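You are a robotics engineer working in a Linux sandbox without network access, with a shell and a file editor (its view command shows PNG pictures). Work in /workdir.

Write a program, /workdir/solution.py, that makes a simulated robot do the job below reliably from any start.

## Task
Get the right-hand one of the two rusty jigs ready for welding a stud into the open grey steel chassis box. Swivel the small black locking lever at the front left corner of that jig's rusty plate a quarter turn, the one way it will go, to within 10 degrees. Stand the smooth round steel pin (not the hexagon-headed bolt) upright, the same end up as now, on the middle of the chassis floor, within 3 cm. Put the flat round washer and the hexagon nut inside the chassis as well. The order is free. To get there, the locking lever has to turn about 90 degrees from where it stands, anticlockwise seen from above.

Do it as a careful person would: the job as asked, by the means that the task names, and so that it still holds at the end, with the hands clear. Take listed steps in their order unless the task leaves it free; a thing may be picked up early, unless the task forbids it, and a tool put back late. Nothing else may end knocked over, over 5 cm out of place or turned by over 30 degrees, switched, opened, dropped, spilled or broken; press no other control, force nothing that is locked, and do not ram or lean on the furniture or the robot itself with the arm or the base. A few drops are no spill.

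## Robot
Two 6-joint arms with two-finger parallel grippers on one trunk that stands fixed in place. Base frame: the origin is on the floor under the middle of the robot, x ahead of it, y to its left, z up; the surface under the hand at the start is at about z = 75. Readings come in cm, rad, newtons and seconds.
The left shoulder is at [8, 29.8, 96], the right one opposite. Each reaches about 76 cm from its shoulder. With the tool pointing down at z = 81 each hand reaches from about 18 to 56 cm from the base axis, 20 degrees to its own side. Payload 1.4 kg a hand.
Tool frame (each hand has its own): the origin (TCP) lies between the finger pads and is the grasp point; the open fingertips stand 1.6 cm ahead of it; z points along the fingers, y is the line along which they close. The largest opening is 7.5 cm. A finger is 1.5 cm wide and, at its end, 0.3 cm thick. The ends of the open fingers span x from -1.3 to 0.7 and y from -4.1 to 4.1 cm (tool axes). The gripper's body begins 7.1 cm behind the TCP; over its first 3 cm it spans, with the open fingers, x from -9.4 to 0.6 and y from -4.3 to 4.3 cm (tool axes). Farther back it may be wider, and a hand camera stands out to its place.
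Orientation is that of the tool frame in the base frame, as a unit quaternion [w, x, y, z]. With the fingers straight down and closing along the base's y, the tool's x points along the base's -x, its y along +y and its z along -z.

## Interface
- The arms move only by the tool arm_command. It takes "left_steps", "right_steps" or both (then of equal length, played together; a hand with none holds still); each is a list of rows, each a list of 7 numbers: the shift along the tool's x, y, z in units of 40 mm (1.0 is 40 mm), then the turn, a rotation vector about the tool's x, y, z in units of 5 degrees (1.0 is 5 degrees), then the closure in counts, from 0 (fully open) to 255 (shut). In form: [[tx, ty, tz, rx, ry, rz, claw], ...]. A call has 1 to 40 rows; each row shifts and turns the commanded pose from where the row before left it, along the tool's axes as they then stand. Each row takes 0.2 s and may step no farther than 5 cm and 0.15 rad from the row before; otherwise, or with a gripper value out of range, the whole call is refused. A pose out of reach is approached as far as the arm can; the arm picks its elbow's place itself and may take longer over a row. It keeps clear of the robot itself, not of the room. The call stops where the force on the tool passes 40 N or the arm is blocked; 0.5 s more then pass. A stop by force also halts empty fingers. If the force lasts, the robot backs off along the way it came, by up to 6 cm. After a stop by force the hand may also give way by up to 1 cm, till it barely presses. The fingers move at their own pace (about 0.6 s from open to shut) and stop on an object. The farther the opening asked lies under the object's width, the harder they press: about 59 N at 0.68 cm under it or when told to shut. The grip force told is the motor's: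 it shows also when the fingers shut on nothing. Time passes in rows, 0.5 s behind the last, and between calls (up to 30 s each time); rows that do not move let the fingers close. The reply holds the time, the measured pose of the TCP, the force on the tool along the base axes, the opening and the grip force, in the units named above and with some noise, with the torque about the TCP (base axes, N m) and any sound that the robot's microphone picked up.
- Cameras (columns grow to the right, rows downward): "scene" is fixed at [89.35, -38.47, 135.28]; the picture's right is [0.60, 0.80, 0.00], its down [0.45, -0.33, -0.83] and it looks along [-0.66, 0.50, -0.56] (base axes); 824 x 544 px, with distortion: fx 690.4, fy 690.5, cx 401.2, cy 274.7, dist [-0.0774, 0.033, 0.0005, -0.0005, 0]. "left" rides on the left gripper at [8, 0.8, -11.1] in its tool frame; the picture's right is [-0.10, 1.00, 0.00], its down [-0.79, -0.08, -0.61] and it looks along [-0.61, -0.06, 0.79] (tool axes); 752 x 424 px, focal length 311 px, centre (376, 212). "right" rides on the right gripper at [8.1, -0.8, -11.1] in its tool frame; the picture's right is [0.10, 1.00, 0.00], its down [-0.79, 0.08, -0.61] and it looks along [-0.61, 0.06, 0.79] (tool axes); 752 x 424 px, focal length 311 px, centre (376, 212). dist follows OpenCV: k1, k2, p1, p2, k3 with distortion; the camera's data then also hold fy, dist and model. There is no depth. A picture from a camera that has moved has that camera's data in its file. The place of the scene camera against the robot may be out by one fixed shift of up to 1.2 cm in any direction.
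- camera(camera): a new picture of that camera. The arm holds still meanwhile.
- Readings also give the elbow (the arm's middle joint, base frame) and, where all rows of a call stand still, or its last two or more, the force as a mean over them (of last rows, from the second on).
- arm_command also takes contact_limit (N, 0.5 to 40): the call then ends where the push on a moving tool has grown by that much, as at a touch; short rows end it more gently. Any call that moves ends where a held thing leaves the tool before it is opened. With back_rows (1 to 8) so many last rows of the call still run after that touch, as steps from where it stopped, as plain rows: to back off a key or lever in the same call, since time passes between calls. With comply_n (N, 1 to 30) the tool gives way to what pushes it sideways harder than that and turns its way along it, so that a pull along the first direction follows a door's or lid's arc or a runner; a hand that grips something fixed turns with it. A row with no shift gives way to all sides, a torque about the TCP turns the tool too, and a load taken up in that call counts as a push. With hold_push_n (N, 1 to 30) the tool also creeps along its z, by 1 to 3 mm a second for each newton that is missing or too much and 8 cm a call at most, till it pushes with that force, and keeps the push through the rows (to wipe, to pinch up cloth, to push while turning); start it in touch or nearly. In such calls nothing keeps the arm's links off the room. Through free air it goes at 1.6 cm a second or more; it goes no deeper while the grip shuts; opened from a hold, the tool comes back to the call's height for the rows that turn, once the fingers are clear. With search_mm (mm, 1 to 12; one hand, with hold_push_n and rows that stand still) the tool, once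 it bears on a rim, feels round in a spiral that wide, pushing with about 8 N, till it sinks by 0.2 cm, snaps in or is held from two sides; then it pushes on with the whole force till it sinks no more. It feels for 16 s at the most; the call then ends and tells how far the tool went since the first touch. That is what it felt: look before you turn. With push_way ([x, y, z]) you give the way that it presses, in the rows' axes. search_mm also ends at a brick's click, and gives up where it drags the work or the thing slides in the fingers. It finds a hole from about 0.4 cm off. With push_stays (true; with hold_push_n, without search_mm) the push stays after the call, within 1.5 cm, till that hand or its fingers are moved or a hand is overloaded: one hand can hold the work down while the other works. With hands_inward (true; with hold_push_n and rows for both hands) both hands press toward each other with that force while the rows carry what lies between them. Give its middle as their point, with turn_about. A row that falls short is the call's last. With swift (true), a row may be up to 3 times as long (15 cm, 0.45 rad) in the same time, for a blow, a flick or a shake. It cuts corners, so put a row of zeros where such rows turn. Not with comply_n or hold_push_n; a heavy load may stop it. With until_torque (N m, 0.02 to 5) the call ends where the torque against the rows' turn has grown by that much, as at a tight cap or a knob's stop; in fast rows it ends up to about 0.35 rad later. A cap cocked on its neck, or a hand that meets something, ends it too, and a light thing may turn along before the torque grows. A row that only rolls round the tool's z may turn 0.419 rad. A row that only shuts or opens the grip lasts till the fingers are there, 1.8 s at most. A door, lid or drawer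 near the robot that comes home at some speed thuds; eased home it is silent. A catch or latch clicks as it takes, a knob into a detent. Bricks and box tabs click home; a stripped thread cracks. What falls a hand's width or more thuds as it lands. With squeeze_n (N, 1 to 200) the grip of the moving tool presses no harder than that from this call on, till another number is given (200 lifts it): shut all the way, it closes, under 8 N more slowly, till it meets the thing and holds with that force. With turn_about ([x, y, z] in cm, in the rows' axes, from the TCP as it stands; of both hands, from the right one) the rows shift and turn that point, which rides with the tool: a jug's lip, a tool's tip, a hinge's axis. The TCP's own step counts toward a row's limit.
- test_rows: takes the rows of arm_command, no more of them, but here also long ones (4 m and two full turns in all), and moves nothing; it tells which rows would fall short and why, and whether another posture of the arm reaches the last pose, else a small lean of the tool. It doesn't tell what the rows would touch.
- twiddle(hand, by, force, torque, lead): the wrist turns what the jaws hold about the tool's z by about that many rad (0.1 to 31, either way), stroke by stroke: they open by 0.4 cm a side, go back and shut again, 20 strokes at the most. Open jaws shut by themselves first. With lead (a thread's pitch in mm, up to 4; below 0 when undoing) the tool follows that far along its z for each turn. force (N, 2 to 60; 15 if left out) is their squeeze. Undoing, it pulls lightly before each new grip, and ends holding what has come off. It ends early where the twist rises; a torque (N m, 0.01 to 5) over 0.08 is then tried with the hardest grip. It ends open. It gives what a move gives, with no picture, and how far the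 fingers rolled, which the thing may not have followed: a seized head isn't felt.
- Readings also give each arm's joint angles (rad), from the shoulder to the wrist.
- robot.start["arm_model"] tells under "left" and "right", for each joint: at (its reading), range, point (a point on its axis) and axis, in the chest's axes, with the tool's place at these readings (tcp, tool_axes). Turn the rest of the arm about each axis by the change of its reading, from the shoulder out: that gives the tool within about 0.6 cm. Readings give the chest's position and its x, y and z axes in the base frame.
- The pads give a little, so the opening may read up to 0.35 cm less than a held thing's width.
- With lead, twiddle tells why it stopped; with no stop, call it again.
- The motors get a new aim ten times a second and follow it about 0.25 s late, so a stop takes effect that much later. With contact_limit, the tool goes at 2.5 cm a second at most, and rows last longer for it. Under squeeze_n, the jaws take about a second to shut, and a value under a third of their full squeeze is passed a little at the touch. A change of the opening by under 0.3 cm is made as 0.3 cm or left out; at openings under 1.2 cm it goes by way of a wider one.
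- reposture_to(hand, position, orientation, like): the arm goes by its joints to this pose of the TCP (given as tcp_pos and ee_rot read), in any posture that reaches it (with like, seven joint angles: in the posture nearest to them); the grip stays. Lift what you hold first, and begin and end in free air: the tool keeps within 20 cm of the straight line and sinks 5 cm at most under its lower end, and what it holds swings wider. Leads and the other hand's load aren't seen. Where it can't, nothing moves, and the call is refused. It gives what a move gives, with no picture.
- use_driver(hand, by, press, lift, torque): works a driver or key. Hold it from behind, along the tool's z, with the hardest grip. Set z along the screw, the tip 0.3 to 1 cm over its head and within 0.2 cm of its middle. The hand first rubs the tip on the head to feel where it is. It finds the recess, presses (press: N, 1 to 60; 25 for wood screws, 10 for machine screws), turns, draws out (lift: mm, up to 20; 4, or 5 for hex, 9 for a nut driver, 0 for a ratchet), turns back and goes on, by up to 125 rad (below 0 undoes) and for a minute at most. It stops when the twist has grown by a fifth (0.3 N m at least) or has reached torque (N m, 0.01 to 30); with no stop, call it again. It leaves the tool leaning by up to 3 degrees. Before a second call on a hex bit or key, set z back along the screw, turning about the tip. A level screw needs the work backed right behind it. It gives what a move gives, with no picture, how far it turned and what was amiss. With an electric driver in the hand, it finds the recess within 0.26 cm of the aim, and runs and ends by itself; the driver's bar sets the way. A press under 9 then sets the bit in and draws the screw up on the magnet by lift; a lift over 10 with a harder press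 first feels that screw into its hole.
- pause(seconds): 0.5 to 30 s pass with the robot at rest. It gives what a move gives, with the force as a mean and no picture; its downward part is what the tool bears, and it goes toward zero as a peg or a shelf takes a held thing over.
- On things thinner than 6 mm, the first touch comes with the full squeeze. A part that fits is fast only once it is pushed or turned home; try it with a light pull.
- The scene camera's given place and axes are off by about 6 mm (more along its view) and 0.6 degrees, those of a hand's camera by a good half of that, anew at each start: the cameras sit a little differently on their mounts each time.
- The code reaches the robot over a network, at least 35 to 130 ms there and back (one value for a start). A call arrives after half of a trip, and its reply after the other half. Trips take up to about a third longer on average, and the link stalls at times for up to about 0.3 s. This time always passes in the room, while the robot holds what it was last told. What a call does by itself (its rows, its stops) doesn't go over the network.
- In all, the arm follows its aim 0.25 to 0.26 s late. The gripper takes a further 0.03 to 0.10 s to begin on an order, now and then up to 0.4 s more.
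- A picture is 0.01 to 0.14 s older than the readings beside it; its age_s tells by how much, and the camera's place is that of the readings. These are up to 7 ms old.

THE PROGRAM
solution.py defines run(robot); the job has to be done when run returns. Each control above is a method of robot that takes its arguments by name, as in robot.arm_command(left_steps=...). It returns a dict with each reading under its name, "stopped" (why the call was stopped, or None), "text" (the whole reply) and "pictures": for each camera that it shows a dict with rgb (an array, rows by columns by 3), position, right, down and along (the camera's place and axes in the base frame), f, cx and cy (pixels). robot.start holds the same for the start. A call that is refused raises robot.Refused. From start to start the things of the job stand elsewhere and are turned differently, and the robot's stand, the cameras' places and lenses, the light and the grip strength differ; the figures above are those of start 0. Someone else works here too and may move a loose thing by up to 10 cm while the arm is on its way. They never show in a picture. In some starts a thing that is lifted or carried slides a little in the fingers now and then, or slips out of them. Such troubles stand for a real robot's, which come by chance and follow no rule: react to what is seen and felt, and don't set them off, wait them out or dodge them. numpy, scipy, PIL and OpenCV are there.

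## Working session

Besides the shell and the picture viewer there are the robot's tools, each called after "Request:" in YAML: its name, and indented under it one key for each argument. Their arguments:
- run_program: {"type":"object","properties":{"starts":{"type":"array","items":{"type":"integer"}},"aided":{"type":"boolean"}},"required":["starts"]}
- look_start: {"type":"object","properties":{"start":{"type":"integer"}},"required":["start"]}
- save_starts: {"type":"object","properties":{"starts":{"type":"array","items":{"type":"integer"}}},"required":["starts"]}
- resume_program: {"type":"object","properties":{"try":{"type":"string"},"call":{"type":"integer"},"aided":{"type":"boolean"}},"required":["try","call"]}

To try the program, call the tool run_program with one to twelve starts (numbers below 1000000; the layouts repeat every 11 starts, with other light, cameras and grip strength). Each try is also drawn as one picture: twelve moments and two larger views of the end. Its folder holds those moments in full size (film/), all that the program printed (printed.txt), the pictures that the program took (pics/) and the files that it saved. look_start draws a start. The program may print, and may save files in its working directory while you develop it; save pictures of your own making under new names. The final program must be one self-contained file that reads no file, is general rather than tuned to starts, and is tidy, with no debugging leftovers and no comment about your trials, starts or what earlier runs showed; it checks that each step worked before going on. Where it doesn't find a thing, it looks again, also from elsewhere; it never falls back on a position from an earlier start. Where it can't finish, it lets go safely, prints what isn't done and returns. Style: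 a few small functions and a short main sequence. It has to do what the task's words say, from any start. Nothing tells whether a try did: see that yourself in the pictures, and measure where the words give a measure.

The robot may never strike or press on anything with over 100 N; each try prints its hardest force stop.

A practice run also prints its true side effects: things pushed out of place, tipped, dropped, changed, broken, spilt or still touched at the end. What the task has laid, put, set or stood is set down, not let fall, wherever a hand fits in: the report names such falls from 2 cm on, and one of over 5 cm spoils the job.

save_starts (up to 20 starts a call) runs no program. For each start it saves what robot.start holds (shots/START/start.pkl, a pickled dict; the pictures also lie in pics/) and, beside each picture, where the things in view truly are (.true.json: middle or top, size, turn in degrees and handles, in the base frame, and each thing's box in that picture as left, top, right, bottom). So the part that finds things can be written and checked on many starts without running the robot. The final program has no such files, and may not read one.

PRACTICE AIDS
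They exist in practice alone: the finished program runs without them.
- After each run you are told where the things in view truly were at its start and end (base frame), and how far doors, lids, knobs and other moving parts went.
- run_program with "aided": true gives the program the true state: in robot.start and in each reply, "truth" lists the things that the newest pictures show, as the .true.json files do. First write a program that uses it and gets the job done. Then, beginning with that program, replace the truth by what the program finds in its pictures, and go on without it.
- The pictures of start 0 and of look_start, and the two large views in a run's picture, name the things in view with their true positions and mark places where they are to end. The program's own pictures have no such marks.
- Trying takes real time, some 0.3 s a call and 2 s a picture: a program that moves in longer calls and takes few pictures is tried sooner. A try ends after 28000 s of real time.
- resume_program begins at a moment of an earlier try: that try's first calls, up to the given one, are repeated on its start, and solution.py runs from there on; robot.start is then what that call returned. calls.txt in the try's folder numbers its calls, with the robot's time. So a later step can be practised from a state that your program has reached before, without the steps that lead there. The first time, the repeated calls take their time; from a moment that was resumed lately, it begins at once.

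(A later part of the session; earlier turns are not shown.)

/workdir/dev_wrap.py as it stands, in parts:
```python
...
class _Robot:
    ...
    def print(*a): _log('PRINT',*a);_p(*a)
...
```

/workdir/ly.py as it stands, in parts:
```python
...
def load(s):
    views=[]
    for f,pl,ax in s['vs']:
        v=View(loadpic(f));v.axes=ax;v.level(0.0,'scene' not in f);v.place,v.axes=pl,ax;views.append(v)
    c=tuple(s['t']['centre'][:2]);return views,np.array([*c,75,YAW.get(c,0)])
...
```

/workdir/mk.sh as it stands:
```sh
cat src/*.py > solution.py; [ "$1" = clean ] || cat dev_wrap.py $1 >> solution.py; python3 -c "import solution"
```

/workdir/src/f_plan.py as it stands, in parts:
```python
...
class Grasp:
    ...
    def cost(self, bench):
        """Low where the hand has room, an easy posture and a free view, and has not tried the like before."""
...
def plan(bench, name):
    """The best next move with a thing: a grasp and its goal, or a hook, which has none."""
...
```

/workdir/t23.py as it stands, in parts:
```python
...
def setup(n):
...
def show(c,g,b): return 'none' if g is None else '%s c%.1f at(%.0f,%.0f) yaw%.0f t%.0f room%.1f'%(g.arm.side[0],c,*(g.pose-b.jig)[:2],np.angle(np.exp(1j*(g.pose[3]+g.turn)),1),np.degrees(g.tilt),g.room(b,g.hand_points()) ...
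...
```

Request:
run_program:
  starts: [231,232,233,234,235,237,238,239,240,241]

```text
start 231: the program ran to its end; ended at 642 s after 305 calls; force stops 0; side effects: none; picture: runs/039_start231/film.png
truly, at the start (base frame, cm): locking lever middle [34.8, 13.1, 82.6], turned to 0.0 degrees (shut 0.0, open 90.0); stop pin middle [29.0, 9.2, 77.9], turned 123.0 degrees; steel chassis middle [49.5, -1.5, 84.6], turned -90.0 degrees; washer middle [28.9, 35.1, 75.1], turned -120.0 degrees; nut middle [26.5, 21.3, 75.4], turned 113.0 degrees; right swing clamp arm middle [47.6, -22.4, 90.5], turned to 0.0 degrees (shut 0.0, open 90.0); right swing clamp rod middle [51.6, -22.4, 87.3], slid to 0.0 (shut 0.0, open 1.2); air tube offcut middle [44.2, -38.8, 75.3], turned -90.0 degrees; start box lead middle [26.5, -31.0, 74.4]; steel strip middle [55.4, -36.7, 75.1], turned -72.0 degrees; red start button middle [51.1, -49.2, 82.8], slid to -0.0 (shut 0.0, open 0.4); left swing clamp arm middle [48.5, 20.0, 91.7], turned to 0.0 degrees (shut 0.0, open 90.0); start button box middle [50.4, -48.5, 78.9], turned -48.0 degrees; left swing clamp rod middle [46.2, 20.0, 87.5], slid to 0.0 (shut 0.0, open 3.0); bolt middle [28.0, -6.2, 75.9], turned -90.0 degrees; foot switch middle [33.6, 54.6, 79.3], turned -90.0 degrees
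truly, at the end (base frame, cm): locking lever middle [34.0, 12.3, 82.6], turned to 90.0 degrees (shut 0.0, open 90.0); stop pin middle [49.3, -1.7, 83.1], turned -154.0 degrees; steel chassis middle [49.5, -1.5, 84.6], turned -90.0 degrees; washer middle [46.8, 9.3, 80.3], turned -45.0 degrees; nut middle [47.1, 5.5, 80.6], turned 174.0 degrees; start box lead middle [26.5, -31.0, 74.4]; right swing clamp arm middle [47.6, -22.4, 90.5], turned to 0.0 degrees (shut 0.0, open 90.0); left swing clamp rod middle [46.2, 20.0, 87.5], slid to 0.0 (shut 0.0, open 3.0); left swing clamp arm middle [48.5, 20.0, 91.7], turned to 0.0 degrees (shut 0.0, open 90.0); bolt middle [28.0, -6.2, 75.9], turned -90.0 degrees; foot switch middle [33.6, 54.6, 79.3], turned -90.0 degrees; used test coupon middle [31.2, -58.0, 116.1], turned -90.0 degrees; right swing clamp rod middle [51.6, -22.4, 87.3], slid to 0.0 (shut 0.0, open 1.2); pedal lead middle [25.6, 38.9, 66.1]; air tube offcut middle [44.2, -38.8, 75.3], turned -90.0 degrees; rear jig near clamp rod middle [52.9, 52.1, 88.3], slid to 0.0 (shut 0.0, open 2.5)
truly, parts that move: locking lever turns from 0 (shut) to 90 (open) degrees: 0 at the start, 0 to 90 on the way, 90 at the end; right swing clamp arm turns from 0 (shut) to 90 (open) degrees: 0 at the start, 0 to 0 on the way, 0 at the end; right swing clamp rod slides from 0 (shut) to 12 (open) mm: 0 at the start, 0 to 0 on the way, 0 at the end; red start button slides from 0 (shut) to 4 (open) mm: -0 at the start, -0 to -0 on the way, -0 at the end; left swing clamp arm turns from 0 (shut) to 90 (open) degrees: 0 at the start, 0 to 0 on the way, 0 at the end; left swing clamp rod slides from 0 (shut) to 30 (open) mm: 0 at the start, 0 to 0 on the way, 0 at the end; rear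 jig near clamp rod slides from 0 (shut) to 25 (open) mm: 0 at the start, 0 to 0 on the way, 0 at the end; rear jig near clamp arm turns from 0 (shut) to 90 (open) degrees: 0 at the start, 0 to 0 on the way, 0 at the end
the left arm was stopped: stopped in row 5 (left hand): the held thing left the tool; the commanded pose is now the measured one
The jig is ready.

start 232: the program ran to its end; ended at 550 s after 271 calls; force stops 0; side effects: none; picture: runs/039_start232/film.png
truly, at the start (base frame, cm): locking lever middle [34.8, 8.1, 82.6], turned to 0.0 degrees (shut 0.0, open 90.0); stop pin middle [31.2, -4.1, 77.9], turned 66.0 degrees; steel chassis middle [49.5, -6.5, 84.6], turned -90.0 degrees; washer middle [33.5, 27.6, 75.1], turned 77.0 degrees; nut middle [26.0, -12.8, 75.4], turned -55.0 degrees; start box lead middle [26.5, -36.0, 74.4]; left swing clamp rod middle [46.2, 15.0, 87.5], slid to 0.0 (shut 0.0, open 3.0); bolt middle [28.0, -19.3, 75.9], turned -90.0 degrees; right swing clamp arm middle [47.6, -27.4, 90.5], turned to 0.0 degrees (shut 0.0, open 90.0); left swing clamp arm middle [48.5, 15.0, 91.7], turned to 0.0 degrees (shut 0.0, open 90.0); right swing clamp rod middle [51.6, -27.4, 87.3], slid to 0.0 (shut 0.0, open 1.2); rear jig near clamp rod middle [52.9, 47.1, 88.3], slid to 0.0 (shut 0.0, open 2.5); foot switch middle [33.6, 49.6, 79.3], turned -90.0 degrees; air tube offcut middle [44.2, -43.8, 75.3], turned -90.0 degrees; rear jig near clamp arm middle [52.9, 49.4, 92.7], turned to 0.0 degrees (shut 0.0, open 90.0); pedal lead middle [25.6, 33.9, 66.1]
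truly, at the end (base frame, cm): locking lever middle [34.0, 7.3, 82.6], turned to 90.0 degrees (shut 0.0, open 90.0); stop pin middle [49.6, -6.1, 83.1], turned 90.0 degrees; steel chassis middle [49.5, -6.5, 84.6], turned -90.0 degrees; washer middle [46.6, 0.6, 80.3], turned -15.0 degrees; nut middle [47.3, -13.6, 80.6], turned -120.0 degrees; start box lead middle [26.5, -36.0, 74.4]; bolt middle [28.0, -19.3, 75.9], turned -90.0 degrees; right swing clamp arm middle [47.6, -27.4, 90.5], turned to 0.0 degrees (shut 0.0, open 90.0); left swing clamp rod middle [46.2, 15.0, 87.5], slid to 0.0 (shut 0.0, open 3.0); foot switch middle [33.6, 49.6, 79.3], turned -90.0 degrees; left swing clamp arm middle [48.5, 15.0, 91.7], turned to 0.0 degrees (shut 0.0, open 90.0); right swing clamp rod middle [51.6, -27.4, 87.3], slid to 0.0 (shut 0.0, open 1.2); pedal lead middle [25.6, 33.9, 66.1]; air tube offcut middle [44.2, -43.8, 75.3], turned -90.0 degrees; rear jig near clamp arm middle [52.9, 49.4, 92.7], turned to 0.0 degrees (shut 0.0, open 90.0); rear jig near clamp rod middle [52.9, 47.1, 88.3], slid to 0.0 (shut 0.0, open 2.5)
truly, parts that move: locking lever turns from 0 (shut) to 90 (open) degrees: 0 at the start, 0 to 90 on the way, 90 at the end; left swing clamp rod slides from 0 (shut) to 30 (open) mm: 0 at the start, 0 to 0 on the way, 0 at the end; right swing clamp arm turns from 0 (shut) to 90 (open) degrees: 0 at the start, 0 to 0 on the way, 0 at the end; left swing clamp arm turns from 0 (shut) to 90 (open) degrees: 0 at the start, 0 to 0 on the way, 0 at the end; right swing clamp rod slides from 0 (shut) to 12 (open) mm: 0 at the start, 0 to 0 on the way, 0 at the end; rear jig near clamp rod slides from 0 (shut) to 25 (open) mm: 0 at the start, 0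 to 0 on the way, 0 at the end; rear jig near clamp arm turns from 0 (shut) to 90 (open) degrees: 0 at the start, 0 to 0 on the way, 0 at the end; red start button slides from 0 (shut) to 4 (open) mm: -0 at the start, -0 to -0 on the way, -0 at the end
The jig is ready.

start 233: the program ran to its end; ended at 2003 s after 889 calls; force stops 0; side effects: none; picture: runs/039_start233/film.png
truly, at the start (base frame, cm): locking lever middle [34.8, 13.1, 82.6], turned to 0.0 degrees (shut 0.0, open 90.0); stop pin middle [28.5, -8.9, 77.9], turned -62.0 degrees; steel chassis middle [49.5, -1.5, 84.6], turned -90.0 degrees; washer middle [39.1, 31.0, 75.1], turned 103.0 degrees; nut middle [27.4, -2.9, 75.4], turned 147.0 degrees; right swing clamp arm middle [47.6, -22.4, 90.5], turned to 0.0 degrees (shut 0.0, open 90.0); right swing clamp rod middle [51.6, -22.4, 87.3], slid to 0.0 (shut 0.0, open 1.2); air tube offcut middle [44.2, -38.8, 75.3], turned -90.0 degrees; start box lead middle [26.5, -31.0, 74.4]; steel strip middle [55.4, -36.7, 75.1], turned -72.0 degrees; bolt middle [28.0, -15.7, 75.9], turned -90.0 degrees; red start button middle [51.1, -49.2, 82.8], slid to -0.0 (shut 0.0, open 0.4); start button box middle [50.4, -48.5, 78.9], turned -48.0 degrees; foot switch middle [33.6, 54.6, 79.3], turned -90.0 degrees; rear jig near clamp arm middle [52.9, 54.4, 92.7], turned to 0.0 degrees (shut 0.0, open 90.0); rear jig near clamp rod middle [52.9, 52.1, 88.3], slid to 0.0 (shut 0.0, open 2.5)
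truly, at the end (base frame, cm): locking lever middle [34.0, 12.3, 82.6], turned to 90.0 degrees (shut 0.0, open 90.0); stop pin middle [49.9, -1.2, 83.1], turned -85.0 degrees; steel chassis middle [49.5, -1.5, 84.6], turned -90.0 degrees; washer middle [47.1, 5.7, 80.3], turned 9.0 degrees; nut middle [35.6, -9.2, 75.4], turned 153.0 degrees; start box lead middle [26.5, -31.0, 74.4]; bolt middle [28.0, -15.7, 75.9], turned -90.0 degrees; right swing clamp arm middle [47.6, -22.4, 90.5], turned to 0.0 degrees (shut 0.0, open 90.0); left swing clamp rod middle [46.2, 20.0, 87.5], slid to 0.0 (shut 0.0, open 3.0); left swing clamp arm middle [48.5, 20.0, 91.7], turned to 0.0 degrees (shut 0.0, open 90.0); foot switch middle [33.6, 54.6, 79.3], turned -90.0 degrees; right swing clamp rod middle [51.6, -22.4, 87.3], slid to 0.0 (shut 0.0, open 1.2); pedal lead middle [25.6, 38.9, 66.1]; air tube offcut middle [44.2, -38.8, 75.3], turned -90.0 degrees; red start button middle [51.1, -49.2, 82.8], slid to -0.0 (shut 0.0, open 0.4); earth lead middle [25.9, 4.1, 67.6]
truly, parts that move: locking lever turns from 0 (shut) to 90 (open) degrees: 0 at the start, 0 to 90 on the way, 90 at the end; right swing clamp arm turns from 0 (shut) to 90 (open) degrees: 0 at the start, 0 to 0 on the way, 0 at the end; right swing clamp rod slides from 0 (shut) to 12 (open) mm: 0 at the start, 0 to 0 on the way, 0 at the end; red start button slides from 0 (shut) to 4 (open) mm: -0 at the start, -0 to -0 on the way, -0 at the end; rear jig near clamp arm turns from 0 (shut) to 90 (open) degrees: 0 at the start, 0 to 0 on the way, 0 at the end; rear jig near clamp rod slides from 0 (shut) to 25 (open) mm: 0 at the start, 0 to 0 on the way, 0 at the end; left swing clamp rod slides from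 0 (shut) to 30 (open) mm: 0 at the start, 0 to 0 on the way, 0 at the end; left swing clamp arm turns from 0 (shut) to 90 (open) degrees: 0 at the start, 0 to 0 on the way, 0 at the end
the nut is no longer where it was
the nut is not to be seen
the nut is not to be seen
the nut is not to be seen
the nut is not to be seen
the nut is not to be seen
the nut is not to be seen
the nut is not to be seen
the nut is not to be seen
the nut is not to be seen
Not done: nut

start 234: the program ran to its end; ended at 819 s after 390 calls; force stops 0; side effects: none; picture: runs/039_start234/film.png
truly, at the start (base frame, cm): locking lever middle [34.8, 8.1, 82.6], turned to 0.0 degrees (shut 0.0, open 90.0); stop pin middle [32.1, -5.0, 77.9], turned 115.0 degrees; steel chassis middle [49.5, -6.5, 84.6], turned -90.0 degrees; washer middle [27.1, 23.1, 75.1], turned -127.0 degrees; nut middle [27.5, 10.7, 75.4], turned 34.0 degrees; start box lead middle [26.5, -36.0, 74.4]; left swing clamp rod middle [46.2, 15.0, 87.5], slid to 0.0 (shut 0.0, open 3.0); right swing clamp arm middle [47.6, -27.4, 90.5], turned to 0.0 degrees (shut 0.0, open 90.0); left swing clamp arm middle [48.5, 15.0, 91.7], turned to 0.0 degrees (shut 0.0, open 90.0); right swing clamp rod middle [51.6, -27.4, 87.3], slid to 0.0 (shut 0.0, open 1.2); rear jig near clamp rod middle [52.9, 47.1, 88.3], slid to 0.0 (shut 0.0, open 2.5); foot switch middle [33.6, 49.6, 79.3], turned -90.0 degrees; bolt middle [28.0, -11.8, 75.9], turned -90.0 degrees; air tube offcut middle [44.2, -43.8, 75.3], turned -90.0 degrees; rear jig near clamp arm middle [52.9, 49.4, 92.7], turned to 0.0 degrees (shut 0.0, open 90.0); pedal lead middle [25.6, 33.9, 66.1]
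truly, at the end (base frame, cm): locking lever middle [34.0, 7.3, 82.6], turned to 90.0 degrees (shut 0.0, open 90.0); stop pin middle [49.4, -6.4, 83.1], turned -175.0 degrees; steel chassis middle [49.5, -6.5, 84.6], turned -90.0 degrees; washer middle [47.2, 4.6, 80.3], turned -129.0 degrees; nut middle [46.9, 0.5, 80.6], turned 120.0 degrees; start box lead middle [26.5, -36.0, 74.4]; right swing clamp arm middle [47.6, -27.4, 90.5], turned to 0.0 degrees (shut 0.0, open 90.0); foot switch middle [33.6, 49.6, 79.3], turned -90.0 degrees; bolt middle [28.0, -11.8, 75.9], turned -90.0 degrees; left swing clamp rod middle [46.2, 15.0, 87.5], slid to 0.0 (shut 0.0, open 3.0); left swing clamp arm middle [48.5, 15.0, 91.7], turned to 0.0 degrees (shut 0.0, open 90.0); right swing clamp rod middle [51.6, -27.4, 87.3], slid to 0.0 (shut 0.0, open 1.2); pedal lead middle [25.6, 33.9, 66.1]; air tube offcut middle [44.2, -43.8, 75.3], turned -90.0 degrees; used test coupon middle [31.2, -63.0, 116.1], turned -90.0 degrees; rear jig near clamp rod middle [52.9, 47.1, 88.3], slid to 0.0 (shut 0.0, open 2.5)
truly, parts that move: locking lever turns from 0 (shut) to 90 (open) degrees: 0 at the start, 0 to 90 on the way, 90 at the end; left swing clamp rod slides from 0 (shut) to 30 (open) mm: 0 at the start, 0 to 0 on the way, 0 at the end; right swing clamp arm turns from 0 (shut) to 90 (open) degrees: 0 at the start, 0 to 0 on the way, 0 at the end; left swing clamp arm turns from 0 (shut) to 90 (open) degrees: 0 at the start, 0 to 0 on the way, 0 at the end; right swing clamp rod slides from 0 (shut) to 12 (open) mm: 0 at the start, 0 to 0 on the way, 0 at the end; rear jig near clamp rod slides from 0 (shut) to 25 (open) mm: 0 at the start, 0 to 0 on the way, 0 at the end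; rear jig near clamp arm turns from 0 (shut) to 90 (open) degrees: 0 at the start, 0 to 0 on the way, 0 at the end; red start button slides from 0 (shut) to 4 (open) mm: -0 at the start, -0 to -0 on the way, -0 at the end
the right arm was stopped: stopped in row 5 (right hand): the held thing left the tool; the commanded pose is now the measured one
the right arm was stopped: stopped in row 6 (right hand): the held thing left the tool; the commanded pose is now the measured one
the washer is no longer where it was
The jig is ready.

start 235: the program ran to its end; ended at 550 s after 271 calls; force stops 0; side effects: none; picture: runs/039_start235/film.png
truly, at the start (base frame, cm): locking lever middle [34.8, 8.1, 82.6], turned to 0.0 degrees (shut 0.0, open 90.0); stop pin middle [31.5, -17.1, 77.9], turned -53.0 degrees; steel chassis middle [49.5, -6.5, 84.6], turned -90.0 degrees; washer middle [29.3, 18.9, 75.1], turned -90.0 degrees; nut middle [25.2, 14.7, 75.4], turned 57.0 degrees; start box lead middle [26.5, -36.0, 74.4]; right swing clamp arm middle [47.6, -27.4, 90.5], turned to 0.0 degrees (shut 0.0, open 90.0); bolt middle [28.0, -14.5, 75.9], turned -90.0 degrees; right swing clamp rod middle [51.6, -27.4, 87.3], slid to 0.0 (shut 0.0, open 1.2); air tube offcut middle [44.2, -43.8, 75.3], turned -90.0 degrees; left swing clamp arm middle [48.5, 15.0, 91.7], turned to 0.0 degrees (shut 0.0, open 90.0); left swing clamp rod middle [46.2, 15.0, 87.5], slid to 0.0 (shut 0.0, open 3.0); steel strip middle [55.4, -41.7, 75.1], turned -72.0 degrees; red start button middle [51.1, -54.2, 82.8], slid to -0.0 (shut 0.0, open 0.4); start button box middle [50.4, -53.5, 78.9], turned -48.0 degrees; earth lead middle [25.9, -0.9, 67.6]
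truly, at the end (base frame, cm): locking lever middle [34.0, 7.3, 82.6], turned to 90.0 degrees (shut 0.0, open 90.0); stop pin middle [49.5, -6.8, 83.1], turned -30.0 degrees; steel chassis middle [49.5, -6.5, 84.6], turned -90.0 degrees; washer middle [47.0, 4.5, 80.3], turned -123.0 degrees; nut middle [46.9, 0.7, 80.6], turned 120.0 degrees; start box lead middle [26.5, -36.0, 74.4]; right swing clamp arm middle [47.6, -27.4, 90.5], turned to 0.0 degrees (shut 0.0, open 90.0); bolt middle [28.0, -14.5, 75.9], turned -90.0 degrees; foot switch middle [33.6, 49.6, 79.3], turned -90.0 degrees; left swing clamp rod middle [46.2, 15.0, 87.5], slid to 0.0 (shut 0.0, open 3.0); left swing clamp arm middle [48.5, 15.0, 91.7], turned to 0.0 degrees (shut 0.0, open 90.0); right swing clamp rod middle [51.6, -27.4, 87.3], slid to 0.0 (shut 0.0, open 1.2); pedal lead middle [25.6, 33.9, 66.1]; air tube offcut middle [44.2, -43.8, 75.3], turned -90.0 degrees; earth lead middle [25.9, -0.9, 67.6]; red start button middle [51.1, -54.2, 82.8], slid to -0.0 (shut 0.0, open 0.4)
truly, parts that move: locking lever turns from 0 (shut) to 90 (open) degrees: 0 at the start, 0 to 90 on the way, 90 at the end; right swing clamp arm turns from 0 (shut) to 90 (open) degrees: 0 at the start, 0 to 0 on the way, 0 at the end; right swing clamp rod slides from 0 (shut) to 12 (open) mm: 0 at the start, 0 to 0 on the way, 0 at the end; left swing clamp arm turns from 0 (shut) to 90 (open) degrees: 0 at the start, 0 to 0 on the way, 0 at the end; left swing clamp rod slides from 0 (shut) to 30 (open) mm: 0 at the start, 0 to 0 on the way, 0 at the end; red start button slides from 0 (shut) to 4 (open) mm: -0 at the start, -0 to -0 on the way, -0 at the end; rear jig near clamp arm turns from 0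 (shut) to 90 (open) degrees: 0 at the start, 0 to 0 on the way, 0 at the end; rear jig near clamp rod slides from 0 (shut) to 25 (open) mm: 0 at the start, 0 to 0 on the way, 0 at the end
The jig is ready.

start 237: the program ran to its end; ended at 546 s after 269 calls; force stops 0; side effects: none; picture: runs/039_start237/film.png
truly, at the start (base frame, cm): locking lever middle [34.8, 13.1, 82.6], turned to 0.0 degrees (shut 0.0, open 90.0); stop pin middle [28.0, 14.7, 77.9], turned 160.0 degrees; steel chassis middle [49.5, -1.5, 84.6], turned -90.0 degrees; washer middle [25.7, 28.7, 75.1], turned 54.0 degrees; nut middle [27.1, 19.8, 75.4], turned 113.0 degrees; right swing clamp arm middle [47.6, -22.4, 90.5], turned to 0.0 degrees (shut 0.0, open 90.0); right swing clamp rod middle [51.6, -22.4, 87.3], slid to 0.0 (shut 0.0, open 1.2); air tube offcut middle [44.2, -38.8, 75.3], turned -90.0 degrees; start box lead middle [26.5, -31.0, 74.4]; steel strip middle [55.4, -36.7, 75.1], turned -72.0 degrees; red start button middle [51.1, -49.2, 82.8], slid to -0.0 (shut 0.0, open 0.4); left swing clamp arm middle [48.5, 20.0, 91.7], turned to 0.0 degrees (shut 0.0, open 90.0); left swing clamp rod middle [46.2, 20.0, 87.5], slid to 0.0 (shut 0.0, open 3.0); start button box middle [50.4, -48.5, 78.9], turned -48.0 degrees; bolt middle [28.0, 1.0, 75.9], turned -90.0 degrees; foot switch middle [33.6, 54.6, 79.3], turned -90.0 degrees
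truly, at the end (base frame, cm): locking lever middle [34.0, 12.3, 82.6], turned to 90.0 degrees (shut 0.0, open 90.0); stop pin middle [49.8, -2.0, 83.1], turned -155.0 degrees; steel chassis middle [49.5, -1.5, 84.6], turned -90.0 degrees; washer middle [46.9, 9.1, 80.3], turned 4.0 degrees; nut middle [47.1, 5.2, 80.6], turned 50.0 degrees; start box lead middle [26.5, -31.0, 74.4]; right swing clamp arm middle [47.6, -22.4, 90.5], turned to 0.0 degrees (shut 0.0, open 90.0); left swing clamp rod middle [46.2, 20.0, 87.5], slid to 0.0 (shut 0.0, open 3.0); left swing clamp arm middle [48.5, 20.0, 91.7], turned to 0.0 degrees (shut 0.0, open 90.0); right swing clamp rod middle [51.6, -22.4, 87.3], slid to 0.0 (shut 0.0, open 1.2); foot switch middle [33.6, 54.6, 79.3], turned -90.0 degrees; air tube offcut middle [44.2, -38.8, 75.3], turned -90.0 degrees; pedal lead middle [25.6, 38.9, 66.1]; copper offcut middle [6.9, -60.2, 116.2], turned -88.0 degrees; steel offcut middle [0.7, -57.2, 116.1], turned -87.0 degrees; bolt middle [28.0, 1.0, 75.9], turned -90.0 degrees
truly, parts that move: locking lever turns from 0 (shut) to 90 (open) degrees: 0 at the start, 0 to 90 on the way, 90 at the end; right swing clamp arm turns from 0 (shut) to 90 (open) degrees: 0 at the start, 0 to 0 on the way, 0 at the end; right swing clamp rod slides from 0 (shut) to 12 (open) mm: 0 at the start, 0 to 0 on the way, 0 at the end; red start button slides from 0 (shut) to 4 (open) mm: -0 at the start, -0 to -0 on the way, -0 at the end; left swing clamp arm turns from 0 (shut) to 90 (open) degrees: 0 at the start, 0 to 0 on the way, 0 at the end; left swing clamp rod slides from 0 (shut) to 30 (open) mm: 0 at the start, 0 to 0 on the way, 0 at the end; rear jig near clamp rod slides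 from 0 (shut) to 25 (open) mm: 0 at the start, 0 to 0 on the way, 0 at the end; rear jig near clamp arm turns from 0 (shut) to 90 (open) degrees: 0 at the start, 0 to 0 on the way, 0 at the end
The jig is ready.

start 238: the program ran to its end; ended at 668 s after 340 calls; force stops 0; side effects: none; picture: runs/039_start238/film.png
truly, at the start (base frame, cm): locking lever middle [34.8, 8.1, 82.6], turned to 0.0 degrees (shut 0.0, open 90.0); stop pin middle [32.6, -11.9, 77.9], turned 155.0 degrees; steel chassis middle [53.1, -4.8, 84.6], turned -72.0 degrees; washer middle [26.5, 25.2, 75.1], turned 120.0 degrees; nut middle [29.5, 5.0, 75.4], turned -33.0 degrees; start box lead middle [26.5, -36.0, 74.4]; left swing clamp rod middle [46.2, 15.0, 87.5], slid to 0.0 (shut 0.0, open 3.0); right swing clamp arm middle [47.6, -27.4, 90.5], turned to 0.0 degrees (shut 0.0, open 90.0); left swing clamp arm middle [48.5, 15.0, 91.7], turned to 0.0 degrees (shut 0.0, open 90.0); right swing clamp rod middle [51.6, -27.4, 87.3], slid to 0.0 (shut 0.0, open 1.2); rear jig near clamp rod middle [52.9, 47.1, 88.3], slid to 0.0 (shut 0.0, open 2.5); bolt middle [28.0, -13.2, 75.9], turned -90.0 degrees; foot switch middle [33.6, 49.6, 79.3], turned -90.0 degrees; air tube offcut middle [44.2, -43.8, 75.3], turned -90.0 degrees; rear jig near clamp arm middle [52.9, 49.4, 92.7], turned to 0.0 degrees (shut 0.0, open 90.0); pedal lead middle [25.6, 33.9, 66.1]
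truly, at the end (base frame, cm): locking lever middle [34.0, 7.3, 82.6], turned to 90.0 degrees (shut 0.0, open 90.0); stop pin middle [53.2, -4.8, 83.1], turned -175.0 degrees; steel chassis middle [53.1, -4.8, 84.6], turned -72.0 degrees; washer middle [47.1, 5.0, 80.3], turned -172.0 degrees; nut middle [53.2, -12.5, 80.6], turned 165.0 degrees; start box lead middle [26.5, -36.0, 74.4]; right swing clamp arm middle [47.6, -27.4, 90.5], turned to 0.0 degrees (shut 0.0, open 90.0); bolt middle [28.0, -13.2, 75.9], turned -90.0 degrees; left swing clamp rod middle [46.2, 15.0, 87.5], slid to 0.0 (shut 0.0, open 3.0); foot switch middle [33.6, 49.6, 79.3], turned -90.0 degrees; left swing clamp arm middle [48.5, 15.0, 91.7], turned to 0.0 degrees (shut 0.0, open 90.0); right swing clamp rod middle [51.6, -27.4, 87.3], slid to 0.0 (shut 0.0, open 1.2); pedal lead middle [25.6, 33.9, 66.1]; air tube offcut middle [44.2, -43.8, 75.3], turned -90.0 degrees; rear jig near clamp rod middle [52.9, 47.1, 88.3], slid to 0.0 (shut 0.0, open 2.5); rear jig near clamp arm middle [52.9, 49.4, 92.7], turned to 0.0 degrees (shut 0.0, open 90.0)
truly, parts that move: locking lever turns from 0 (shut) to 90 (open) degrees: 0 at the start, 0 to 90 on the way, 90 at the end; left swing clamp rod slides from 0 (shut) to 30 (open) mm: 0 at the start, 0 to 0 on the way, 0 at the end; right swing clamp arm turns from 0 (shut) to 90 (open) degrees: 0 at the start, 0 to 0 on the way, 0 at the end; left swing clamp arm turns from 0 (shut) to 90 (open) degrees: 0 at the start, 0 to 0 on the way, 0 at the end; right swing clamp rod slides from 0 (shut) to 12 (open) mm: 0 at the start, 0 to 0 on the way, 0 at the end; rear jig near clamp rod slides from 0 (shut) to 25 (open) mm: 0 at the start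, 0 to 0 on the way, 0 at the end; rear jig near clamp arm turns from 0 (shut) to 90 (open) degrees: 0 at the start, 0 to 0 on the way, 0 at the end; red start button slides from 0 (shut) to 4 (open) mm: -0 at the start, -0 to -0 on the way, -0 at the end
the fingers do not get round the nut
The jig is ready.

start 239: the program ran to its end; ended at 545 s after 276 calls; force stops 0; side effects: none; picture: runs/039_start239/film.png
truly, at the start (base frame, cm): locking lever middle [34.8, 13.1, 82.6], turned to 0.0 degrees (shut 0.0, open 90.0); stop pin middle [29.5, 19.5, 77.9], turned 22.0 degrees; steel chassis middle [49.5, -1.5, 84.6], turned -90.0 degrees; washer middle [37.8, 33.7, 75.1], turned 135.0 degrees; nut middle [25.7, 23.9, 75.4], turned 82.0 degrees; right swing clamp arm middle [47.6, -22.4, 90.5], turned to 0.0 degrees (shut 0.0, open 90.0); right swing clamp rod middle [51.6, -22.4, 87.3], slid to 0.0 (shut 0.0, open 1.2); air tube offcut middle [44.2, -38.8, 75.3], turned -90.0 degrees; start box lead middle [26.5, -31.0, 74.4]; steel strip middle [55.4, -36.7, 75.1], turned -72.0 degrees; red start button middle [51.1, -49.2, 82.8], slid to -0.0 (shut 0.0, open 0.4); left swing clamp arm middle [48.5, 20.0, 91.7], turned to 0.0 degrees (shut 0.0, open 90.0); start button box middle [50.4, -48.5, 78.9], turned -48.0 degrees; left swing clamp rod middle [46.2, 20.0, 87.5], slid to 0.0 (shut 0.0, open 3.0); bolt middle [28.0, -2.9, 75.9], turned -90.0 degrees; hammer middle [47.8, -72.0, 76.5], turned -105.0 degrees
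truly, at the end (base frame, cm): locking lever middle [34.0, 12.3, 82.6], turned to 90.0 degrees (shut 0.0, open 90.0); stop pin middle [49.8, -1.7, 83.1], turned 84.0 degrees; steel chassis middle [49.5, -1.5, 84.6], turned -90.0 degrees; washer middle [47.0, 9.9, 80.3], turned 83.0 degrees; nut middle [46.9, 5.6, 80.6], turned 180.0 degrees; start box lead middle [26.5, -31.0, 74.4]; right swing clamp arm middle [47.6, -22.4, 90.5], turned to 0.0 degrees (shut 0.0, open 90.0); left swing clamp rod middle [46.2, 20.0, 87.5], slid to 0.0 (shut 0.0, open 3.0); left swing clamp arm middle [48.5, 20.0, 91.7], turned to 0.0 degrees (shut 0.0, open 90.0); right swing clamp rod middle [51.6, -22.4, 87.3], slid to 0.0 (shut 0.0, open 1.2); foot switch middle [33.6, 54.6, 79.3], turned -90.0 degrees; pedal lead middle [25.6, 38.9, 66.1]; air tube offcut middle [44.2, -38.8, 75.3], turned -90.0 degrees; bolt middle [28.0, -2.9, 75.9], turned -90.0 degrees; red start button middle [51.1, -49.2, 82.8], slid to -0.0 (shut 0.0, open 0.4); earth lead middle [25.9, 4.1, 67.6]
truly, parts that move: locking lever turns from 0 (shut) to 90 (open) degrees: 0 at the start, 0 to 90 on the way, 90 at the end; right swing clamp arm turns from 0 (shut) to 90 (open) degrees: 0 at the start, 0 to 0 on the way, 0 at the end; right swing clamp rod slides from 0 (shut) to 12 (open) mm: 0 at the start, 0 to 0 on the way, 0 at the end; red start button slides from 0 (shut) to 4 (open) mm: -0 at the start, -0 to -0 on the way, -0 at the end; left swing clamp arm turns from 0 (shut) to 90 (open) degrees: 0 at the start, 0 to 0 on the way, 0 at the end; left swing clamp rod slides from 0 (shut) to 30 (open) mm: 0 at the start, 0 to 0 on the way, 0 at the end; rear jig near clamp rod slides from 0 (shut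) to 25 (open) mm: 0 at the start, 0 to 0 on the way, 0 at the end; rear jig near clamp arm turns from 0 (shut) to 90 (open) degrees: 0 at the start, 0 to 0 on the way, 0 at the end
The jig is ready.

start 240: the simulator could not run this start; take another

start 241: the program ran to its end; ended at 557 s after 269 calls; force stops 0; side effects: none; picture: runs/039_start241/film.png
truly, at the start (base frame, cm): locking lever middle [29.8, 8.1, 82.6], turned to 0.0 degrees (shut 0.0, open 90.0); stop pin middle [24.4, 3.7, 77.9], turned 47.0 degrees; steel chassis middle [44.5, -6.5, 84.6], turned -90.0 degrees; washer middle [24.5, 29.1, 75.1], turned -157.0 degrees; nut middle [22.8, 14.9, 75.4], turned -169.0 degrees; right swing clamp arm middle [42.6, -27.4, 90.5], turned to 0.0 degrees (shut 0.0, open 90.0); right swing clamp rod middle [46.6, -27.4, 87.3], slid to 0.0 (shut 0.0, open 1.2); start box lead middle [21.5, -36.0, 74.4]; left swing clamp arm middle [43.5, 15.0, 91.7], turned to 0.0 degrees (shut 0.0, open 90.0); air tube offcut middle [39.2, -43.8, 75.3], turned -90.0 degrees; left swing clamp rod middle [41.2, 15.0, 87.5], slid to 0.0 (shut 0.0, open 3.0); steel strip middle [50.4, -41.7, 75.1], turned -72.0 degrees; bolt middle [23.0, -6.6, 75.9], turned -90.0 degrees; red start button middle [46.1, -54.2, 82.8], slid to -0.0 (shut 0.0, open 0.4); start button box middle [45.4, -53.5, 78.9], turned -48.0 degrees; earth lead middle [20.9, -0.9, 67.6]
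truly, at the end (base frame, cm): locking lever middle [29.0, 7.3, 82.6], turned to 90.0 degrees (shut 0.0, open 90.0); stop pin middle [44.8, -6.4, 83.1], turned -31.0 degrees; steel chassis middle [44.5, -6.5, 84.6], turned -90.0 degrees; washer middle [42.0, 4.6, 80.3], turned -131.0 degrees; nut middle [41.8, 0.9, 80.6], turned -75.0 degrees; right swing clamp arm middle [42.6, -27.4, 90.5], turned to 0.0 degrees (shut 0.0, open 90.0); start box lead middle [21.5, -36.0, 74.4]; left swing clamp rod middle [41.2, 15.0, 87.5], slid to 0.0 (shut 0.0, open 3.0); left swing clamp arm middle [43.5, 15.0, 91.7], turned to 0.0 degrees (shut 0.0, open 90.0); right swing clamp rod middle [46.6, -27.4, 87.3], slid to 0.0 (shut 0.0, open 1.2); foot switch middle [28.6, 49.6, 79.3], turned -90.0 degrees; bolt middle [23.0, -6.6, 75.9], turned -90.0 degrees; pedal lead middle [20.6, 33.9, 66.1]; air tube offcut middle [39.2, -43.8, 75.3], turned -90.0 degrees; red start button middle [46.1, -54.2, 82.8], slid to -0.0 (shut 0.0, open 0.4); steel strip middle [50.4, -41.7, 75.1], turned -72.0 degrees
truly, parts that move: locking lever turns from 0 (shut) to 90 (open) degrees: 0 at the start, 0 to 90 on the way, 90 at the end; right swing clamp arm turns from 0 (shut) to 90 (open) degrees: 0 at the start, 0 to 0 on the way, 0 at the end; right swing clamp rod slides from 0 (shut) to 12 (open) mm: 0 at the start, 0 to 0 on the way, 0 at the end; left swing clamp arm turns from 0 (shut) to 90 (open) degrees: 0 at the start, 0 to 0 on the way, 0 at the end; left swing clamp rod slides from 0 (shut) to 30 (open) mm: 0 at the start, 0 to 0 on the way, 0 at the end; red start button slides from 0 (shut) to 4 (open) mm: -0 at the start, -0 to -0 on the way, -0 at the end; rear jig near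 clamp rod slides from 0 (shut) to 25 (open) mm: 0 at the start, 0 to 0 on the way, 0 at the end; rear jig near clamp arm turns from 0 (shut) to 90 (open) degrees: 0 at the start, 0 to 0 on the way, 0 at the end
The jig is ready.
```

```bash
cd /workdir && cp solution.py solution_v2.py; python3 - <<'EOF'
import glob,json,cv2,numpy as np
fs=sorted(glob.glob('runs/039_start233/pics/*.png'),key=lambda f:int(f.split('/')[-1].split('_')[0]))
print(len(fs))
n=0
for f in fs[:60]:
    j=json.load(open(f[:-3]+'json'))
    if n==0: print(j.keys()); n=1
    print(f.split('/')[-1][:-4],np.round(j['position']).astype(int).tolist(),end='; ')
EOF
grep camera runs/039_start233/calls.txt | head -58 | awk '{printf "%s ",$1}'
```

```text
270
dict_keys(['position', 'right', 'down', 'along', 'f', 'cx', 'cy', 'fy', 'dist', 'model', 'age_s'])
000_scene [68, 48, 159]; 000_left [16, 48, 114]; 000_right [32, -31, 99]; 001_left [16, 48, 114]; 002_right [32, -31, 99]; 012_left [13, 10, 111]; 015_left [14, 24, 111]; 019_right [13, -10, 111]; 021_right [13, -25, 111]; 024_scene [68, 48, 159]; 027_left [34, 6, 108]; 029_left [34, 14, 109]; 033_right [33, -17, 110]; 036_right [35, -9, 108]; 041_right [24, -20, 102]; 045_right [24, -19, 93]; 047_right [24, -20, 91]; 060_right [33, -13, 107]; 085_left [14, 13, 111]; 088_left [14, 28, 112]; 091_right [13, -6, 111]; 094_right [13, -21, 111]; 096_scene [68, 48, 159]; 099_left [34, 8, 108]; 101_left [34, 16, 109]; 105_right [34, -15, 110]; 107_right [35, -7, 108]; 111_right [29, -11, 105]; 114_right [29, -10, 97]; 118_right [29, -11, 91]; 127_left [13, 11, 112]; 129_left [14, 25, 111]; 133_right [13, -9, 111]; 135_right [13, -23, 111]; 137_scene [68, 48, 159]; 139_left [34, 7, 108]; 142_left [34, 15, 109]; 145_right [33, -16, 110]; 147_right [35, -8, 108];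 151_left [24, 36, 101]; 153_left [23, 26, 101]; 156_left [24, 16, 101]; 161_right [23, -17, 100]; 163_right [23, -7, 100]; 166_right [23, 3, 100]; 172_right [22, -16, 103]; 175_right [22, -16, 94]; 177_right [24, -16, 88]; 197_left [13, 6, 111]; 199_left [14, 20, 111]; 202_right [13, -13, 111]; 204_right [13, -28, 111]; 207_scene [68, 48, 159]; 209_left [34, 5, 107]; 211_left [34, 13, 108]; 214_right [33, -18, 110]; 217_right [34, -10, 109]; 220_left [23, 31, 100]; 222_left [24, 21, 101]; 224_left [23, 11, 101]; 1 2 10 12 15 17 19 21 23 26 28 31 34 36 46 67 69 72 74 76 78 80 83 85 88 91 94 102 104 107 109 111 113 115 118 120 123 125 127 132 134 136 141 144 146 164 166 169 171 173 175 177 180 182 185 187 189 194 
```

```bash
cd /workdir && python3 - <<'EOF'
import glob,json,cv2,numpy as np
ims=[]
for n in ['091_right','118_right','133_right','127_left','161_right','163_right']:
    f=f'runs/039_start233/pics/{n}.png';j=json.load(open(f[:-3]+'json'));im=cv2.imread(f)
    A=np.array([j['right'],j['down'],j['along']]);p=A@(np.array([33,-7,75.4])-j['position']);u,v=p[:2]/p[2]*j['f']+(j['cx'],j['cy'])
    r=int(11/p[2]*j['f']);c=cv2.getRectSubPix(im,(2*r,2*r),(float(u),float(v)));c=cv2.resize(c,(420,420),interpolation=cv2.INTER_CUBIC)
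    cv2.putText(c,n,(5,20),0,0.6,(0,255,255),2);ims.append(c)
cv2.imwrite('v/m.png',np.vstack([np.hstack(ims[:3]),np.hstack(ims[3:])]))
EOF
```

```text
(no output)
```

View /workdir/v/m.png

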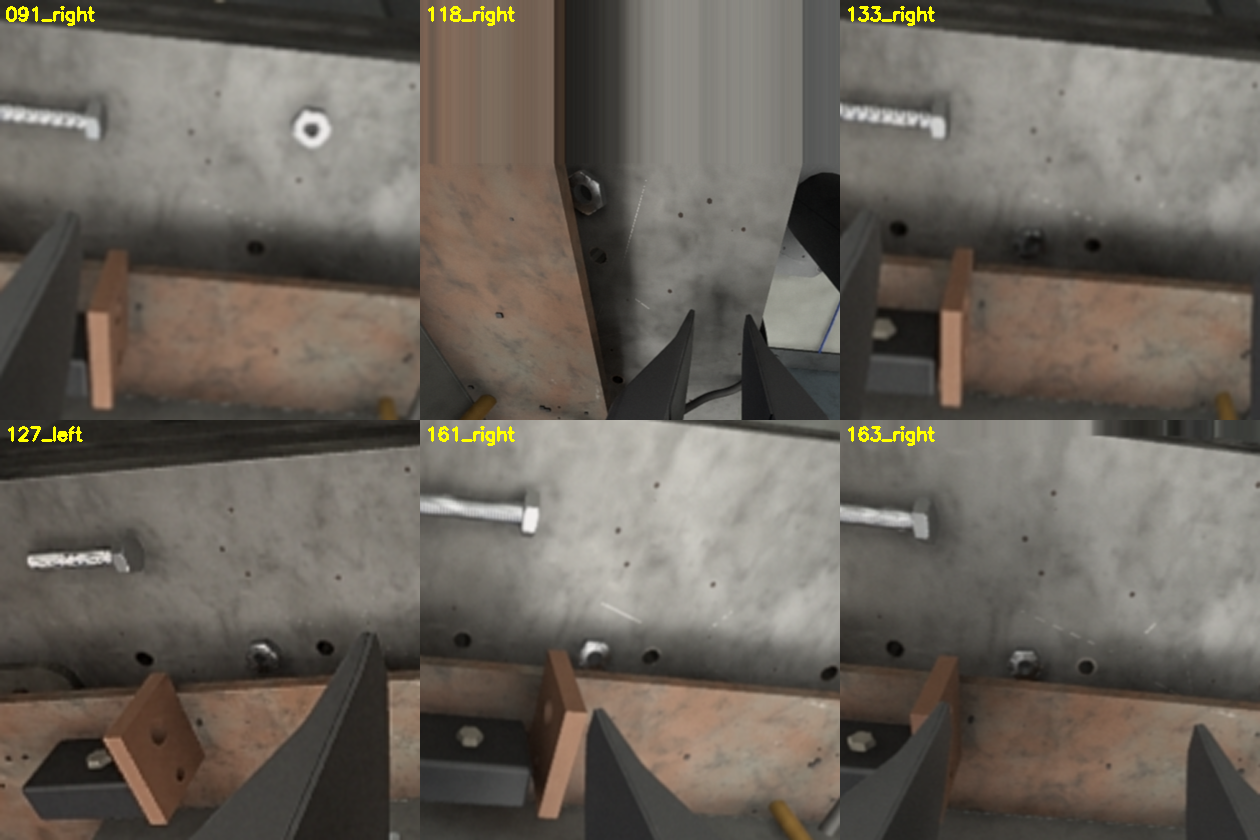

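```bash
cd /workdir && sh mk.sh && cat H.py x9.py | head -70; cat > t41.py <<'EOF'
from t23 import *
arms,b,T=setup(2)
b.things['pin']=b.chassis+(0,0,.25,0)
def one(p):
    b.things['nut']=b.jig+(*p,-5,0.3)
    try:
        t,goal=plan(b,'nut');return '%s %s lean %.2f behind %.1f %s'%(p,show(t.cost(b),t,b),t.lean,t.hold.behind,bool(goal))
    except Trouble as e: return '%s %s'%(p,e)
from multiprocessing import Pool
for s in Pool(2).map(one,[(x,y) for y in (-21.5,-15,-3) for x in (-1,0,0.8,1.5,2.2)]): print(s)
EOF
OMP_NUM_THREADS=1 python3 t41.py
```

```text
import glob,pickle,time,sys
exec(''.join(open(f).read()+'\n' for f in sorted(glob.glob('/workdir/src/*.py'))))
np.set_printoptions(precision=2,suppress=True,linewidth=200)
def truthposes(truth):
    T={t['name']:t for t in truth[::-1]};o={}
    if 'locking lever' in T: p=T['locking lever']['pivot'];o['jig']=np.array([p[0],p[1],80,0.])
    for n,k in (('steel chassis','chassis'),('stop pin','pin'),('nut','nut'),('washer','washer'),('bolt','bolt')):
        if n in T:
            t=T[n];c=t['centre'];o[k]=np.array([c[0],c[1],t['foot_top_z'][0],np.radians(t.get('yaw',0)+(90 if k=='chassis' else 0))])
    return o
def full(view,items):
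    im=view.rgb[...,::-1].copy()
    for model,pose in items:
        u,d,vis=view.trace(model,np.array([pose]))
        for p in u[0][vis[0]]:
            if abs(p)<2000: cv2.circle(im,(int(p.real*16),int(p.imag*16)),14,(0,0,255),-1,16,4)
    return im
def crop(view,model,pose,S=200,pad=1.4):
    u,d,vis=view.trace(model,np.array([pose]));u=u[0][vis[0]];u=np.c_[u.real,u.imag];c=(u.min(0)+u.max(0))/2;s=int(min(np.ptp(u,axis=0).max()*pad+8,400))
    c=np.clip(c,0,900)
    im=cv2.resize(cv2.getRectSubPix(view.rgb[...,::-1].copy(),(s,s),tuple(map(float,c))),(S,S),interpolation=cv2.INTER_CUBIC)
    for p in (u-c)*S/s+(S-1)/2:
        if abs(p).max()<2000: cv2.circle(im,tuple((p*16).astype(int)),12,(0,0,255),-1,16,4)
    return im
def sheet(ims,cols,out,scale=1):
    h=max(i.shape[0] for i in ims);w=max(i.shape[1] for i in ims)
    M=np.zeros(((len(ims)+cols-1)//cols*h,cols*w,3),np.uint8)
    for k,i in enumerate(ims): M[k//cols*h:k//cols*h+i.shape[0],k%cols*w:k%cols*w+i.shape[1]]=i
    cv2.imwrite(out,cv2.resize(M,None,fx=scale,fy=scale,interpolation=cv2.INTER_AREA))
def picmap(d):
    calls=[int(l.split()[0]) for l in open(d+'/calls.txt') if l.strip().endswith('camera')]
    fs=sorted((f for f in glob.glob(d+'/pics/*.png') if not f.split('/')[-1].startswith('000')),key=lambda f:int(f.split('/')[-1].split('_')[0]))
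    off=int(open(d+'/calls.txt').readlines()[-1].split()[0])-int(open(d+'/log.txt').readlines()[-1].split()[0])
    n=min(len(calls),len(fs))
    return dict(zip([c-off for c in calls[-n:]],fs[-n:]))
import json
def loadpic(f):
    c=json.load(open(f[:-4]+'.json'));c['rgb']=cv2.imread(f)[...,::-1].copy();return c
def surveys(d,limit=99):
    V,J=pickle.load(open(d+'/finds.pkl','rb'));M=picmap(d);k=0
    for n,name,_,r,vs in V:
        if name=='CHASSIS': ch=r[0]
        if name=='HANDLE' and len(vs)>1:
            views=[]
            for c,pl,ax in vs:
                v=View(loadpic(M[c]));v.axes=ax;v.level(0.0,'scene' not in M[c]);v.place,v.axes=pl,ax;views.append(v)
            b=Bench.__new__(Bench);b.jig=r[0]*(1,1,1,0);b.chassis=ch;b.lever=r[0]
            yield n,b,views
            k+=1
            if k>=limit: return

def _run(robot):
    b=Bench(robot)
    b.survey(0)
    g,goal=plan(b,'pin');approach(b,g);pick(b,g);a=g.arm
    a.move([g.tcp()+UP*1.5],g.axes)
    Q=spin([0.05,0.33,0]);foot=np.array([b.jig[0]-4.3,g.pose[1]+1,75.2])
    t=foot+Q@(g.tcp()-g.pose[:3]);ax=Q@g.axes
    a.move([t+UP*1.2],ax,1.0);a.sink(t,ax,1.0)
    a.grip(2.3);a.grip(3.3)
    for i in range(4):
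        try:
            b.survey(4*np.sin(1.4*(i+1)))
            if i and 'pin' in b.done() or i==3: break
            bring(b,'pin')
        except Trouble as t: print(t)
(-1, -21.5) r c3.0 at(-1,-22) yaw90 t0 room0.5 lean -0.80 behind 1.0 False
(0, -21.5) r c3.9 at(0,-22) yaw90 t0 room0.4 lean -0.80 behind 0.4 False
(0.8, -21.5) neither hand can get at the nut
(1.5, -21.5) neither hand can get at the nut
(2.2, -21.5) neither hand can get at the nut
(-1, -15) l c3.1 at(-1,-15) yaw-90 t0 room0.5 lean 0.80 behind 1.0 False
(0, -15) l c4.4 at(0,-15) yaw-90 t0 room0.3 lean 0.80 behind 0.4 False
(0.8, -15) neither hand can get at the nut
(1.5, -15) neither hand can get at the nut
(2.2, -15) neither hand can get at the nut
(-1, -3) l c4.5 at(-1,-3) yaw-90 t20 room0.2 lean 0.80 behind 1.0 False
(0, -3) l c6.6 at(0,-3) yaw-90 t20 room-0.0 lean 0.80 behind 0.4 False
(0.8, -3) neither hand can get at the nut
(1.5, -3) neither hand can get at the nut
(2.2, -3) neither hand can get at the nut
```

Request:
resume_program:
  try: "039_start233"
  call: 111
  aided: true

```text
start 233: the program ran to its end; ended at 1055 s after 389 calls; force stops 0; side effects: none; picture: runs/040_start233/film.png
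truly, at the start (base frame, cm): locking lever middle [34.8, 13.1, 82.6], turned to 0.0 degrees (shut 0.0, open 90.0); stop pin middle [28.5, -8.9, 77.9], turned -62.0 degrees; steel chassis middle [49.5, -1.5, 84.6], turned -90.0 degrees; washer middle [39.1, 31.0, 75.1], turned 103.0 degrees; nut middle [27.4, -2.9, 75.4], turned 147.0 degrees; right swing clamp arm middle [47.6, -22.4, 90.5], turned to 0.0 degrees (shut 0.0, open 90.0); right swing clamp rod middle [51.6, -22.4, 87.3], slid to 0.0 (shut 0.0, open 1.2); air tube offcut middle [44.2, -38.8, 75.3], turned -90.0 degrees; start box lead middle [26.5, -31.0, 74.4]; steel strip middle [55.4, -36.7, 75.1], turned -72.0 degrees; bolt middle [28.0, -15.7, 75.9], turned -90.0 degrees; red start button middle [51.1, -49.2, 82.8], slid to -0.0 (shut 0.0, open 0.4); start button box middle [50.4, -48.5, 78.9], turned -48.0 degrees; foot switch middle [33.6, 54.6, 79.3], turned -90.0 degrees; rear jig near clamp arm middle [52.9, 54.4, 92.7], turned to 0.0 degrees (shut 0.0, open 90.0); rear jig near clamp rod middle [52.9, 52.1, 88.3], slid to 0.0 (shut 0.0, open 2.5)
truly, at the end (base frame, cm): locking lever middle [34.0, 12.3, 82.6], turned to 90.0 degrees (shut 0.0, open 90.0); stop pin middle [50.7, -0.6, 83.1], turned -86.0 degrees; steel chassis middle [49.5, -1.5, 84.6], turned -90.0 degrees; washer middle [47.2, 5.4, 80.3], turned 20.0 degrees; nut middle [47.5, -8.6, 80.6], turned 4.0 degrees; start box lead middle [26.5, -31.0, 74.4]; bolt middle [28.0, -15.7, 75.9], turned -90.0 degrees; right swing clamp arm middle [47.6, -22.4, 90.5], turned to 0.0 degrees (shut 0.0, open 90.0); left swing clamp rod middle [46.2, 20.0, 87.5], slid to 0.0 (shut 0.0, open 3.0); left swing clamp arm middle [48.5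, 20.0, 91.7], turned to 0.0 degrees (shut 0.0, open 90.0); foot switch middle [33.6, 54.6, 79.3], turned -90.0 degrees; right swing clamp rod middle [51.6, -22.4, 87.3], slid to 0.0 (shut 0.0, open 1.2); pedal lead middle [25.6, 38.9, 66.1]; air tube offcut middle [44.2, -38.8, 75.3], turned -90.0 degrees; red start button middle [51.1, -49.2, 82.8], slid to -0.0 (shut 0.0, open 0.4); earth lead middle [25.9, 4.1, 67.6]
truly, parts that move: locking lever turns from 0 (shut) to 90 (open) degrees: 0 at the start, 0 to 90 on the way, 90 at the end; right swing clamp arm turns from 0 (shut) to 90 (open) degrees: 0 at the start, 0 to 0 on the way, 0 at the end; right swing clamp rod slides from 0 (shut) to 12 (open) mm: 0 at the start, 0 to 0 on the way, 0 at the end; red start button slides from 0 (shut) to 4 (open) mm: -0 at the start, -0 to -0 on the way, -0 at the end; rear jig near clamp arm turns from 0 (shut) to 90 (open) degrees: 0 at the start, 0 to 0 on the way, 0 at the end; rear jig near clamp rod slides from 0 (shut) to 25 (open) mm: 0 at the start, 0 to 0 on the way, 0 at the end; left swing clamp rod slides from 0 (shut) to 30 (open) mm: 0 at the start, 0 to 0 on the way, 0 at the end; left swing clamp arm turns from 0 (shut) to 90 (open) degrees: 0 at the start, 0 to 0 on the way, 0 at the end
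The jig is ready.
```

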